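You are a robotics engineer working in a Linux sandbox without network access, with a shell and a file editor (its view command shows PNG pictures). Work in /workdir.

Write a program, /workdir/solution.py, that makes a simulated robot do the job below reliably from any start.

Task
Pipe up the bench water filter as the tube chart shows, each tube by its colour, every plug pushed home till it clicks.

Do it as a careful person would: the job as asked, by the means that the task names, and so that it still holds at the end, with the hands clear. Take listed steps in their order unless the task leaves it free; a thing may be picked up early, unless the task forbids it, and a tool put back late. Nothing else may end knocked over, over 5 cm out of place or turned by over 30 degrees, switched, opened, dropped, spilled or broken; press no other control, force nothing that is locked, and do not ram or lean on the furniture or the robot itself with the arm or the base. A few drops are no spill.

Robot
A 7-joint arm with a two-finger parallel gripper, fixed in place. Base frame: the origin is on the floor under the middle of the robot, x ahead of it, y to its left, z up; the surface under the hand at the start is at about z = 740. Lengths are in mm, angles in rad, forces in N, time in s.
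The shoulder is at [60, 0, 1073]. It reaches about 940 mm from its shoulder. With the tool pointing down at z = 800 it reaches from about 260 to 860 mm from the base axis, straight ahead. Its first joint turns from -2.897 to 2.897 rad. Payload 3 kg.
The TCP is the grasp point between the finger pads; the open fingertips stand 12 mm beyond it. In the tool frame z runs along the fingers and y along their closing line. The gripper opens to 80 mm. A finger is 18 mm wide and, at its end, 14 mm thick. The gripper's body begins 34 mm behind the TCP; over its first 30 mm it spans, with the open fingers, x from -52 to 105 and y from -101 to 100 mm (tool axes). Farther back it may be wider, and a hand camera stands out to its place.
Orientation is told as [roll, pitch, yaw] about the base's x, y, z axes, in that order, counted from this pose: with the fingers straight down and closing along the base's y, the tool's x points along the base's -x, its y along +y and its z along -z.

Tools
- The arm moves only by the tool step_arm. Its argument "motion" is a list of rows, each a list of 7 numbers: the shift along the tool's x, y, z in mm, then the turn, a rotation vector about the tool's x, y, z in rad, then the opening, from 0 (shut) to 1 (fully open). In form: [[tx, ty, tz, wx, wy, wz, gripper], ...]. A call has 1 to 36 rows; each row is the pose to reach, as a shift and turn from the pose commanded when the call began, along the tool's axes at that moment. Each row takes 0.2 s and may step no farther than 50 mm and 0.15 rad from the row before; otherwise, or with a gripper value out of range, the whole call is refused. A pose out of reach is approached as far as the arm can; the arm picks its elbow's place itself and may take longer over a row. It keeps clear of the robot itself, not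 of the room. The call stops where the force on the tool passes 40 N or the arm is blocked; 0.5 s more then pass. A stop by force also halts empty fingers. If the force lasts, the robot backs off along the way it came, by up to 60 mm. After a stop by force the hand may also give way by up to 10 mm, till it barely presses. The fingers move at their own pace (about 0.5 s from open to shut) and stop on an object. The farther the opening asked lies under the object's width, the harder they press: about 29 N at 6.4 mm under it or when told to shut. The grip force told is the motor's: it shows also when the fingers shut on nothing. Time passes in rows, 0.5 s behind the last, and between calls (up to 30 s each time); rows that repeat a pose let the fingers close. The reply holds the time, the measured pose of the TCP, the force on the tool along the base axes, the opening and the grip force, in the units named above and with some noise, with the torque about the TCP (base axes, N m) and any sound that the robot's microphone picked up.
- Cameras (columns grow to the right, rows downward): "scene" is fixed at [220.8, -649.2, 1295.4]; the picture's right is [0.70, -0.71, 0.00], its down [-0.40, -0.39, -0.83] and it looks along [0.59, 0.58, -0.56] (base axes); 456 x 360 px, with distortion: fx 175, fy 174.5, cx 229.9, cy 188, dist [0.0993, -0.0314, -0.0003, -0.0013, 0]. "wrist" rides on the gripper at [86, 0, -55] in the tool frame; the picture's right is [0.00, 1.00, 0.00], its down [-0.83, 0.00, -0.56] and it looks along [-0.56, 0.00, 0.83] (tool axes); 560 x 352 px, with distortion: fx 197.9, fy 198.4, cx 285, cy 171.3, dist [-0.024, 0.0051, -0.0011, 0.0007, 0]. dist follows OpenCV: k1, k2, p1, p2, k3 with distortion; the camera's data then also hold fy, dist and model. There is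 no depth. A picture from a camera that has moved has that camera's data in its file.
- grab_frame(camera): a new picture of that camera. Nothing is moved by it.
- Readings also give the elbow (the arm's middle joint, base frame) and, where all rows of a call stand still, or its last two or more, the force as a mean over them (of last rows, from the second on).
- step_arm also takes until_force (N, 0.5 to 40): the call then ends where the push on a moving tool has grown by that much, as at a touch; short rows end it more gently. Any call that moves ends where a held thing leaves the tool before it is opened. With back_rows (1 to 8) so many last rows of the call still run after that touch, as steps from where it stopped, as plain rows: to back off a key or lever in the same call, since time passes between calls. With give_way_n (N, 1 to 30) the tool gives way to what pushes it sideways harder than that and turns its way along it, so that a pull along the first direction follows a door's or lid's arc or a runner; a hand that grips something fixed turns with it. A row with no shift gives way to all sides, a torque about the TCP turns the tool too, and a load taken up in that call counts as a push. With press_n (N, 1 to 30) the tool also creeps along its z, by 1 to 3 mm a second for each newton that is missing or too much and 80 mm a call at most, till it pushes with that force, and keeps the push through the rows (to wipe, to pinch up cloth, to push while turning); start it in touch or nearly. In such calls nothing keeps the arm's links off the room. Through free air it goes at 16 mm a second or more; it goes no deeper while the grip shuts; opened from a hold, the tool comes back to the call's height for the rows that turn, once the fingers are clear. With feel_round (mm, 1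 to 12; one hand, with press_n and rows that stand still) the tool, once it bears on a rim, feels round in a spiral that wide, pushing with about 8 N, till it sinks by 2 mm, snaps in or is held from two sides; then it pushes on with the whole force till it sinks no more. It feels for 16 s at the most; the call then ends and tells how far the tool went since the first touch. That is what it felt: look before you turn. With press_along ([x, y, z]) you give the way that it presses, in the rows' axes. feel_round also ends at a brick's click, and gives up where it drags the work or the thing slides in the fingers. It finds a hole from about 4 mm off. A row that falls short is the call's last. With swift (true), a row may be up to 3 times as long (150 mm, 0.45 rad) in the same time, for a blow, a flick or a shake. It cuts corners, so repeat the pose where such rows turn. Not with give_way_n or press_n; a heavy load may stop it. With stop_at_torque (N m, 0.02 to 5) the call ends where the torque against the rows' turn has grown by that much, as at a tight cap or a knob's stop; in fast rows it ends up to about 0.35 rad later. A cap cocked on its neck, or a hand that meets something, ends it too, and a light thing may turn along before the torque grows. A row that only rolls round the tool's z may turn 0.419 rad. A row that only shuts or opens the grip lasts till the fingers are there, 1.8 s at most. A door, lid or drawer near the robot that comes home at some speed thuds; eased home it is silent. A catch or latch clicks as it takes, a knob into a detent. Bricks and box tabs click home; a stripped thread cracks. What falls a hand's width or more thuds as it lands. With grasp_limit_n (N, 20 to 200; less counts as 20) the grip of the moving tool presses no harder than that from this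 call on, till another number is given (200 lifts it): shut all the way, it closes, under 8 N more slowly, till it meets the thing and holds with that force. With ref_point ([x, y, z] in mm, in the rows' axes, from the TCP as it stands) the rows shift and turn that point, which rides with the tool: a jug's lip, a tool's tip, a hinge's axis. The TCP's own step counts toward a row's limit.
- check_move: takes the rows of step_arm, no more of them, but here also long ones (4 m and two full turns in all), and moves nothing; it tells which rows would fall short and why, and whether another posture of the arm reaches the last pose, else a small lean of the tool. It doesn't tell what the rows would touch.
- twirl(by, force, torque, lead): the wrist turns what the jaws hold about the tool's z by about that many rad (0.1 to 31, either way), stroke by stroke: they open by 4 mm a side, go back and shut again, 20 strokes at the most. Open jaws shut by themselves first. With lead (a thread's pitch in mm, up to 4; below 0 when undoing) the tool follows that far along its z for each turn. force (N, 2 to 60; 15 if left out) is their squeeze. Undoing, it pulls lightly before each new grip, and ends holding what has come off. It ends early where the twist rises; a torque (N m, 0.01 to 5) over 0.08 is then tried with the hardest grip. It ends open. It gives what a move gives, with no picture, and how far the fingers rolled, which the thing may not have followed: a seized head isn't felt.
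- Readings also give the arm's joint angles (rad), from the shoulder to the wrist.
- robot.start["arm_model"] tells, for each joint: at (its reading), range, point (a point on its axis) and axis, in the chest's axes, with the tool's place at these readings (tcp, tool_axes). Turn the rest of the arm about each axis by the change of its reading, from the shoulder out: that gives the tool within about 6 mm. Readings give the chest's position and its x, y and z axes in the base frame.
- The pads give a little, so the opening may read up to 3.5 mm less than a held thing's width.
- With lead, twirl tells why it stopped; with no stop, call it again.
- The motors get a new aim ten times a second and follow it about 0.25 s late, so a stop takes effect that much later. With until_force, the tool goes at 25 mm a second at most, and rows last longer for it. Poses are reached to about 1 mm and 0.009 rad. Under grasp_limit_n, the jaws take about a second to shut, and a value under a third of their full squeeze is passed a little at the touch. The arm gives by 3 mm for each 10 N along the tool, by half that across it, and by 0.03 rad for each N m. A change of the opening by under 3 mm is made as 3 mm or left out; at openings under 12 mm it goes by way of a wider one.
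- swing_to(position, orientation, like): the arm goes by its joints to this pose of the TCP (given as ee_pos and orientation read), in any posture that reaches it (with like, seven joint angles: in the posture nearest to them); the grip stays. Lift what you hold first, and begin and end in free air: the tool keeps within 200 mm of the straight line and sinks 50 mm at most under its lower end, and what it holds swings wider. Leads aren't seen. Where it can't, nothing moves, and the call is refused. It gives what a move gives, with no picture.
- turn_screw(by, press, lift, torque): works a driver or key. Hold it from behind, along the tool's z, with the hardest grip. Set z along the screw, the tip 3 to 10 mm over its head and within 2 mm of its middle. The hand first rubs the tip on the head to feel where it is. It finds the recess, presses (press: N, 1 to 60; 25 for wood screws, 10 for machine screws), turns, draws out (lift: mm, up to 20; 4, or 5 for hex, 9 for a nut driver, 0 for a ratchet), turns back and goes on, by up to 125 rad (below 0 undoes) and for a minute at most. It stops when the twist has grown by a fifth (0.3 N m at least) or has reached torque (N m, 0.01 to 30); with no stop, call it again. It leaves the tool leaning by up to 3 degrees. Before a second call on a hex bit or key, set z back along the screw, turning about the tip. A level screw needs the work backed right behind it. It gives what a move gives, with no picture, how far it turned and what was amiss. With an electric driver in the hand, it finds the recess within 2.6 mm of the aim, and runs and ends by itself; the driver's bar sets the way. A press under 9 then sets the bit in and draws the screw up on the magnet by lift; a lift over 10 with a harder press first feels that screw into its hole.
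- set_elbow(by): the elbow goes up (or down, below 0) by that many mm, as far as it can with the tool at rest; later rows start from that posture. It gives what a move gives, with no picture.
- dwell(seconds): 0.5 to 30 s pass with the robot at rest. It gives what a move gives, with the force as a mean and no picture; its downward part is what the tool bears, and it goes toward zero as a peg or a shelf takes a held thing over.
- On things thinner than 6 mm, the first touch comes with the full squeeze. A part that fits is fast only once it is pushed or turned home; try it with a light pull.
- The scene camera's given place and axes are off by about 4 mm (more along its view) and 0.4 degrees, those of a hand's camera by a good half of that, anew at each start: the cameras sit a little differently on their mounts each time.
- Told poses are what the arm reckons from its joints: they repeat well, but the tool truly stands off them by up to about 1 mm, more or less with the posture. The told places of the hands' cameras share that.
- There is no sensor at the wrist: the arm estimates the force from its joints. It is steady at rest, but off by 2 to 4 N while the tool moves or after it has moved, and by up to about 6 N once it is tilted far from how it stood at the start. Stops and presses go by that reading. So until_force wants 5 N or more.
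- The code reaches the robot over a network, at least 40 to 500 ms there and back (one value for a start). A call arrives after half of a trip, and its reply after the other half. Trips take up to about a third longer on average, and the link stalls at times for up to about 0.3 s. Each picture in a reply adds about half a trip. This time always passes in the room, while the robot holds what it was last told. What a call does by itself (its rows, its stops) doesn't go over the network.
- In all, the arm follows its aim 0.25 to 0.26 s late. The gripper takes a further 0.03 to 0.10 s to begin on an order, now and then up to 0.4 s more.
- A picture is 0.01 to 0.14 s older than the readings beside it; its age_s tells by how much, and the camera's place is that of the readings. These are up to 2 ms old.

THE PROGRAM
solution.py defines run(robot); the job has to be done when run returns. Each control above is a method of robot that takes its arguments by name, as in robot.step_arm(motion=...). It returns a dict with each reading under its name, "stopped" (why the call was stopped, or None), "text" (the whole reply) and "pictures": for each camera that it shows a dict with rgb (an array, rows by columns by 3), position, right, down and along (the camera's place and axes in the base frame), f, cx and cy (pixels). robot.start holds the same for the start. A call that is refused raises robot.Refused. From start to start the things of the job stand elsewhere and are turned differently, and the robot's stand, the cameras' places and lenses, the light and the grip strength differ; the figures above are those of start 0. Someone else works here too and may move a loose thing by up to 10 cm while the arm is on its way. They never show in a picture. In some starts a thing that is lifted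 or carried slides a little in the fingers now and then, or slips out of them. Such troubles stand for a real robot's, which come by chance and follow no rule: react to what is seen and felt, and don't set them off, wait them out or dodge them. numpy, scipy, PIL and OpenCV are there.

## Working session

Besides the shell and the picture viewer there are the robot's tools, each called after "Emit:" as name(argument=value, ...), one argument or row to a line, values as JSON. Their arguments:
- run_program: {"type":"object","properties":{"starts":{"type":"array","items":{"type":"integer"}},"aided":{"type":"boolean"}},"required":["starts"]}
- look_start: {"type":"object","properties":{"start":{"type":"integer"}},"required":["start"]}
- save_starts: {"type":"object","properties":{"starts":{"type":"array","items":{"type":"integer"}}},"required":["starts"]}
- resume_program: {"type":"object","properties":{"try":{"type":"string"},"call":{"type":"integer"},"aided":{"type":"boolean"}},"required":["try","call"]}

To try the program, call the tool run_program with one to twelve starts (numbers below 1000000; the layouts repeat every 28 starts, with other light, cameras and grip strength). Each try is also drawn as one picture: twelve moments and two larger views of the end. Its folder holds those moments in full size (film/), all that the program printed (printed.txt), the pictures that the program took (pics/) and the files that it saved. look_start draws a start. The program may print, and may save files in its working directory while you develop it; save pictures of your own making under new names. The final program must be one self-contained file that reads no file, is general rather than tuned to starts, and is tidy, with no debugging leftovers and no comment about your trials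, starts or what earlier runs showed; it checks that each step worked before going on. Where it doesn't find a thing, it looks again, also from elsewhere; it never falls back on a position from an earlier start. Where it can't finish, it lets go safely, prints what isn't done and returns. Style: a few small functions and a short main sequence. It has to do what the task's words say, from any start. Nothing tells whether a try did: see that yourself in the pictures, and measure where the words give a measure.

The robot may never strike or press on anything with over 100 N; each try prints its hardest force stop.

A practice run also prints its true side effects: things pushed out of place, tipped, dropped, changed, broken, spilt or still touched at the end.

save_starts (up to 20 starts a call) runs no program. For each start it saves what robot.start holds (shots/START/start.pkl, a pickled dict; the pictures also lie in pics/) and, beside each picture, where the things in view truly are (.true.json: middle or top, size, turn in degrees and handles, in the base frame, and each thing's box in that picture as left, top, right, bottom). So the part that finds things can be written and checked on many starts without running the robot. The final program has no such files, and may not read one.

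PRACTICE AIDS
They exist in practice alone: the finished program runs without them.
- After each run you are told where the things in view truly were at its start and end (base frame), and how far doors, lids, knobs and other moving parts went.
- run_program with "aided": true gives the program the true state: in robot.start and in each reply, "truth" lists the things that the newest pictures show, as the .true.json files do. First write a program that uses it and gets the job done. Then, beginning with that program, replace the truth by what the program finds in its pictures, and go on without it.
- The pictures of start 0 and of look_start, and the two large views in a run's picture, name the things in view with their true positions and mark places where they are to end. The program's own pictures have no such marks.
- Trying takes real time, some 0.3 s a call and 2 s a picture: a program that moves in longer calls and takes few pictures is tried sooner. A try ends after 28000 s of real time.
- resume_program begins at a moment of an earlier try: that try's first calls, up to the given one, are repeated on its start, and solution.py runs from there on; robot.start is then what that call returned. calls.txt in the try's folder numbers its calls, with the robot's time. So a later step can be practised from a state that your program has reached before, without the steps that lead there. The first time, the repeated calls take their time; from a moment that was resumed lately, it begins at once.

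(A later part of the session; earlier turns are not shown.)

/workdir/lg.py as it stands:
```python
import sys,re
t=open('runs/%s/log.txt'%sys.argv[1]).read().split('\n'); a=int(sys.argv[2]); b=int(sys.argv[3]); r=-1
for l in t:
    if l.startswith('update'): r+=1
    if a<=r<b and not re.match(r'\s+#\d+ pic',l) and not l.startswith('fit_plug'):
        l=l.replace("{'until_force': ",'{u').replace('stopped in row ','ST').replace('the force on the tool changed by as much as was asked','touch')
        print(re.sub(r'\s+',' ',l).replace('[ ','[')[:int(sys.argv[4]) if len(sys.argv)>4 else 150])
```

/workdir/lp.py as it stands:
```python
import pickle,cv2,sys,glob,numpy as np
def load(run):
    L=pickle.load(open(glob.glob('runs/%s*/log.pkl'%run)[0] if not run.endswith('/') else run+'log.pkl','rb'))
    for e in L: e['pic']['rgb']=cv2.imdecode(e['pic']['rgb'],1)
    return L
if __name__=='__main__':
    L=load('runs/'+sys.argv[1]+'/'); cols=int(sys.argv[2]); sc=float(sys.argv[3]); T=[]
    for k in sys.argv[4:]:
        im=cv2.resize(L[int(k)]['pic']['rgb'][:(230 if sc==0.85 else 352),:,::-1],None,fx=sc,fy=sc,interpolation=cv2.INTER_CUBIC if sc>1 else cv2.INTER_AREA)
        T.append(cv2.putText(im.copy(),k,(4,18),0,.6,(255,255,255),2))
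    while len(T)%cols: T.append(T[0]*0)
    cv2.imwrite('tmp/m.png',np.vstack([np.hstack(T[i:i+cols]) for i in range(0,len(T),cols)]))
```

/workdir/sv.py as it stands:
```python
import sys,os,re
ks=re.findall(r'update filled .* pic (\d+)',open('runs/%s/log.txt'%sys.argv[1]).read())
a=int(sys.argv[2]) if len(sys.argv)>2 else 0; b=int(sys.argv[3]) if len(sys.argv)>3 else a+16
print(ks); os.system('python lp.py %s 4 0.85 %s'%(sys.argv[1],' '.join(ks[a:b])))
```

```bash
cd /workdir && python lg.py 017_start0 5 11 175; python sv.py 017_start0; grep -n -B3 -A2 "passed\|40 N\|blocked" runs/017_start1/log.txt | cut -c1-200
```

```text
update filled [0, 3, 6, 7] pic 31 y (-182,263,8,0.1) (-183,124,8,-0.1) | g (-121,72,8,-0.3 B) (-156,-32,7,-0.3)
choose yellow([-182.2 262.87 7.6 0.13 -0.03], 1)
 #131 t218 to [-173.7 263.9 15. ] at [-173.7 263.8 14.6] F [-0.3 0.7 1.4] w 33.2 0.4 {u6} 
 #132 t219 to [-173.7 263.9 15. ] at [-173.7 263.8 14.6] F [0.4 0.3 0.6] w 15.2 29.1 
pick [8.61 0. 5.22 -0.25]
 #133 t220 to [-173.7 263.9 70. ] at [-173.8 263.6 69.1] F [-0.3 -0.8 -0.6] w 15.2 28.6 
 #134 t223 to [-140. 87. 70.] at [-139.5 86.6 69.9] F [0.5 1. 0.6] w 15.2 28.6 
 #135 t224 to [-130. 137. 70.] at [-129.9 137.6 69.4] F [0.9 -1. 1. ] w 15.2 28.7 
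 #136 t226 to [-62. 137. 70.] at [-61.8 137.8 68.8] F [-0. -0.5 -0.4] w 15.2 28.8 
seen_in_hand [-68.95 137.75 62.3 -0. 0.04] true [-69.41 137.6 62.51 -0.01 0.03]
 #138 t228 to [-39.4 137. 46.9] at [-39.5 137.3 46.2] F [1.3 -0.1 1.2] w 15.2 28.8 {u8} 
 #139 t230 to [-22.4 137. 46.9] at [-28.8 137.3 46.6] F [1.5 -0.3 0.7] w 15.2 28.8 {u8} ST8: touch 
 #140 t233 to [-28.8 137.3 46.6] at [-20.7 137.1 47.5] F [0.2 -0.4 -1. ] w 15.2 29.4 {'press_n': 10, 'feel_round': 5} ST4: it sank and bears again, or is held from two sides; 
 #141 t236 to [-9.4 137.1 47.5] at [-14.8 137.3 47.3] F [-17. -2.7 1.3] w 15.2 28.8 {u25} snap 
push_home ok
 #143 t239 to [-14.8 137.3 115. ] at [-9.5 137.1 114.9] F [-0.5 0.6 -0.1] w 30.2 0.0 NOT 724, 0.958] elbow: [259.9, -165.1, 1270.9] joints allow a turn about the tool's z of: 
update filled [0, 1, 3, 6, 7] pic 36 y(cov) (-85,30,8,-0.3) | g (-125,37,7,-0.5) (-156,-35,7,-0.2)
plan_grasp yellow [-85. 30.] (0.972, [-78.37 27.57 15. ], 32)
plan_grasp green [-125. 37.] (0.952, [-119.37 33.67 15. ], 32)
choose yellow([-84.99 29.8 8.29 -0.33 0. ], 4)
plan_grasp yellow [-85. 30.] (0.972, [-78.37 27.57 15. ], 32)
plan_grasp yellow [-85. 29.] (0.883, [-78.15 26.76 15. ], 32)
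 #154 t254 to [-78.1 26.8 15. ] at [-77.4 26.7 15.2] F [0.4 -0. 1.6] w 30.2 0.1 {u6} 
 #155 t256 to [-78.1 26.8 15. ] at [-77.4 26.7 15.3] F [0.1 -0.5 1.8] w 16.0 29.0 
pick [9.3 -0. 4.8 -0.26]
 #156 t259 to [-78.1 26.8 70. ] at [-77.9 26.5 69.9] F [0.6 0.8 -6.2] w 16.0 28.7 {u10} 
 #157 t262 to [-62. -27. 70.] at [-63.6 -12.7 68.8] F [0. 5.6 -3.8] w 16.0 28.6 {u10} ST3: touch 
SETBACK in carry the plug slipped out or its tube is caught
resting_place [-92.51 -17.7 0. -0.6 ]
 #158 t262 to [-63.6 -12.7 68.8] at [-63.6 -12.9 68.9] F [0.4 5.6 -4. ] w 16.0 29.3 {u15} 
 #159 t263 to [-63.6 -12.7 70. ] at [-63.3 -13. 69.7] F [0.8 6.5 -5.3] w 16.0 29.2 {u10} 
 #160 t265 to [-92.5 -17.7 70. ] at [-85.3 -13.6 69.1] F [3.1 5.7 -4.8] w 16.0 29.2 {u10} ST5: touch 
 #161 t268 to [-85.3 -13.6 17. ] at [-86.4 -15. 23.4] F [-0.1 0.8 0.2] w 16.0 28.9 {u6} ST11: touch; t 
 #163 t272 to [-86.4 -15. 115. ] at [-84.7 -11.5 102.3] F [12.5 13.9 -31.7] w 33.5 9.2 NOT bow: [152.9, -253.9, 1254.9] joints allow a turn about the tool's z of: [0.698, -4.8
 #164 t273 to [-84.7 -11.5 115. ] at [-85.9 -10.5 99.6] F [5.8 8.4 -17.2] w 35.5 5.4 ST1: the force on the tool passed its limit at 55 N (the readi NOT , 0.0002, 1.0]] stops s
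 #165 t274 to [-130. -200. 260.] at [-87.5 -15.8 99.1] F [8.1 9.8 -15.5] w 37.0 7.1 ST2: the force on the tool passed its limit at 57 N (the readi NOT , 0.0003, 1.0]] stops so
 #167 t275 to [-87.5 -15.8 115. ] at [-86.2 -11.1 102.1] F [6.2 5.6 -13. ] w 42.5 4.2 ST1: the force on the tool passed its limit at 45 N (the readi NOT , 0.0001, 1.0]] stops 
 #168 t276 to [-230. 50. 220.] at [-95.4 -5.4 100.7] F [10.9 6.8 -18.2] w 32.0 6.0 ST2: the force on the tool passed its limit at 51 N (the readi NOT , 0.0002, 1.0]] stops so 
 #170 t277 to [-95.4 -5.4 115. ] at [-95. -4.5 104.4] F [9.4 6.3 -16.9] w 35.2 5.8 ST1: the force on the tool passed its limit at 46 N (the readi NOT , 0.0001, 1.0]] stops so 
 #171 t278 to [-130. 300. 260.] at [-100.4 47.2 123.4] F [10.2 -4.9 -18.3] w 30.0 0.3 ST4: the force on the tool passed its limit at 50 N (the readi NOT -0.0001, 1.0]] stops s
update filled [0, 1, 3, 6, 7] pic 40 y | g (-127,33,9,-0.6) (-155,-35,8,-0.3)
choose yellow(None, None)
resting_place [-133.99 -22.76 0. -0.9 ]
plan_drag ([-62.47 136.49 52. ], [-241.06 218.92 52. ])
 #173 t283 to [-62.5 136.5 115. ] at [-63.4 128.8 114.5] F [2.5 -23.5 -9. ] w 27.0 5.8 NOT low a turn about the tool's z of: [2.094, -4.189] chest position: [0.3, -0.5, 1073.1
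 #174 t284 to [-62.5 136.5 87. ] at [-62.8 144.4 92.4] F [1.2 -8.7 -0.4] w 26.5 4.6 NOT ints allow a turn about the tool's z of: [1.92, -4.189] chest position: [-0.0, -0.2, 10
 #175 t285 to [-62.5 136.5 52. ] at [-63.3 144.4 89.9] F [0.7 -2.6 -0.4] w 25.5 1.6 {u6} ST2: the held thing left the tool; the commanded pose is now t 
SETBACK in draw_clear something lies under the fingers
 #178 t288 to [-130. 200. 260.] at [-91.5 169. 175.2] F [1.9 -0.4 -0.2] w 29.5 0.1 ST3: the held thing left the tool; the commanded pose is now t NOT 1073.1] chest axes: [[1.0
update filled [0, 1, 3, 6, 7] pic 43 y(cov) (-68,12,8,-0.5) | g (-127,31,8,-0.6) (-155,-35,7,-0.2)
choose yellow([-68.42 12.18 8.01 -0.45 0.03], 4)
 #188 t302 to [-64.3 4.6 15. ] at [-65.1 3.3 22.3] F [-1.1 -1.8 2.6] w 32.0 0.0 {u6} ST7: touch 
SETBACK in pick something lies under the fingers
update filled [0, 1, 3, 6, 7] pic 47 y(cov) (-68,12,8,-0.4) | g(cov) (-127,31,8,-0.6) (-155,-35,7,-0.2)
choose yellow([-68.41 11.9 8.04 -0.45 0.04], 4)
 #201 t322 to [-64.5 4.6 15. ] at [-65.1 3.9 22.1] F [-2.3 -3.3 2.9] w 31.5 0.2 {u6} ST7: touch 
SETBACK in pick something lies under the fingers
update filled [0, 1, 3, 6, 7] pic 51 y(cov) (-69,11,9,-0.4) | g(cov) (-127,30,8,-0.6) (-155,-36,8,-0.2)
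plan_grasp green [-127. 30.] (0.484, [-121.49 26.04 15. ], 32)
choose yellow(None, None)
resting_place [-75.57 7.06 0. -0.6 ]
plan_drag ([-170.01 102.09 26.75], [-153.35 108.93 26.75])
 #212 t340 to [-170. 102.1 26.8] at [-169.9 102.1 26.8] F [0.2 -0.9 0.7] w 26.0 0.2 {u6} 
 #213 t342 to [-170. 102.1 26.8] at [-169.6 101.7 26.9] F [0.1 -0.6 0.4] w 5.0 29.4 
 #214 t343 to [-185. 102.1 32. ] at [-183.9 101.9 32. ] F [5.3 -0.4 -0.7] w 5.0 28.8 {u10} 
 #215 t345 to [-153.4 108.9 32. ] at [-153.3 108.7 32.1] F [0.3 -1.1 -0.1] w 5.0 29.3 {u10} 
 #216 t346 to [-153.4 108.9 26.8] at [-153.2 108.7 27. ] F [0.6 -1.5 0.8] w 5.0 28.8 {u6} 
draw_clear ok
['8', '13', '18', '23', '28', '31', '36', '40', '43', '47', '51', '54', '59', '62', '67', '70', '75']
516-  #536 t968 to [-226.5 -109.9   35.6] at [-211.3 -124.6   37.2] F [ 4.4 -4.1  2.6] w 4.8 44.8 {'until_force': 10} stopped in row 15: the force on the tool changed by as much as was asked; t   
517-  #537 t969 to [-211.3 -124.6   35.6] at [-211.8 -125.3   35.4] F [ 6.  -4.7  2.4] w 4.8 45.0 {'until_force': 6}    
518-SETBACK in draw_clear the tube slipped out or is caught
519:  #540 t975 to [-130. -250.  260.] at [-134.6 -225.6  230.1] F [ 0.4 -1.8  1.9] w 29.9 0.0  stopped in row 7: the force on the tool passed its limit at 58 N (the readi thud  NOT 0]] heard: thud st
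520-  #541 pic 121
521-  #543 pic 122
```

View /workdir/tmp/m.png

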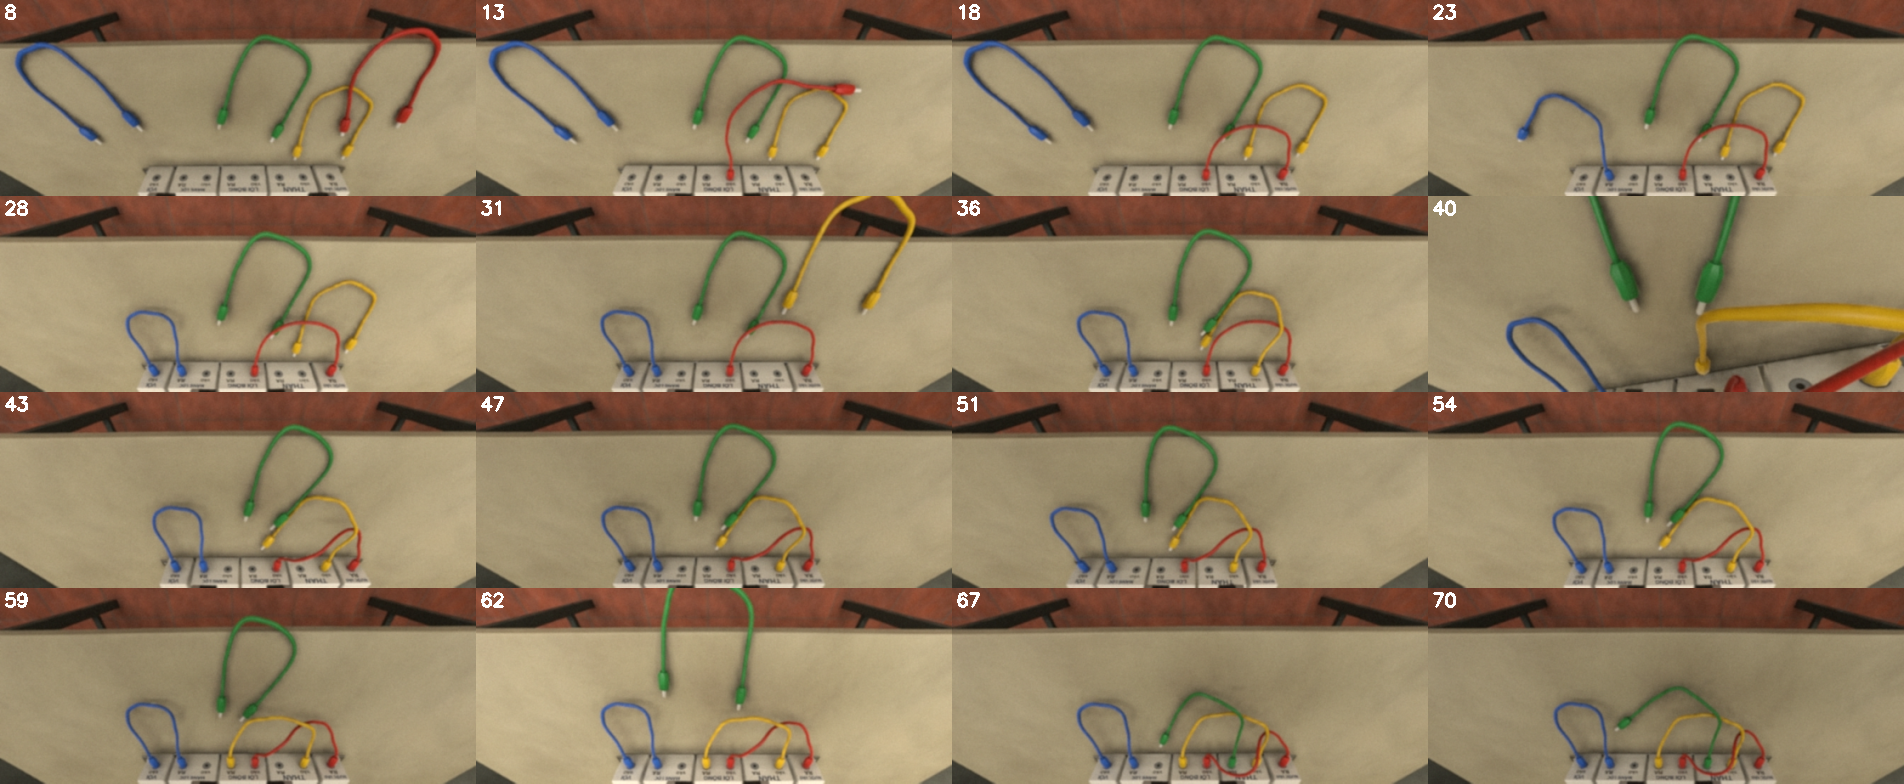

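```bash
cd /workdir && python lp.py 017_start0 2 1.5 38 39 40 41 && cp tmp/m.png tmp/a.png && sed -n 505,519p runs/017_start1/log.txt | cut -c1-150; python lp.py 017_start1 2 1.2 119 121
```

```text
SETBACK in pick the plug is not where it was seen
  #526 pic 118
  #528 pic 119
  #530 pic 120
update filled [0, 1, 2, 3, 4, 5, 7] pic 119 b (-107,-125,13,1.7)
choose blue(None, None)
resting_place [-167.84  -34.94    0.      1.05]
plan_drag ([-107.22 -228.39   35.6 ], [-226.49 -109.87   35.6 ])
  #533 t959 to [-107.2 -228.4   35.6] at [-107.8 -228.8   35.4] F [-1.9 -0.9  2.9] w 25.8 0.1 {'until_force': 6}    
  #534 t960 to [-107.2 -228.4   35.6] at [-107.8 -228.9   35.5] F [-1.8 -0.8  3. ] w 4.8 45.5     
  #535 t962 to [-122.2 -228.4   35.6] at [-122.7 -228.    36. ] F [-0.8 -2.2  2.5] w 4.8 44.6 {'until_force': 10}    
  #536 t968 to [-226.5 -109.9   35.6] at [-211.3 -124.6   37.2] F [ 4.4 -4.1  2.6] w 4.8 44.8 {'until_force': 10} stopped in row 15: the force on the 
  #537 t969 to [-211.3 -124.6   35.6] at [-211.8 -125.3   35.4] F [ 6.  -4.7  2.4] w 4.8 45.0 {'until_force': 6}    
SETBACK in draw_clear the tube slipped out or is caught
  #540 t975 to [-130. -250.  260.] at [-134.6 -225.6  230.1] F [ 0.4 -1.8  1.9] w 29.9 0.0  stopped in row 7: the force on the tool passed its limit a
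```

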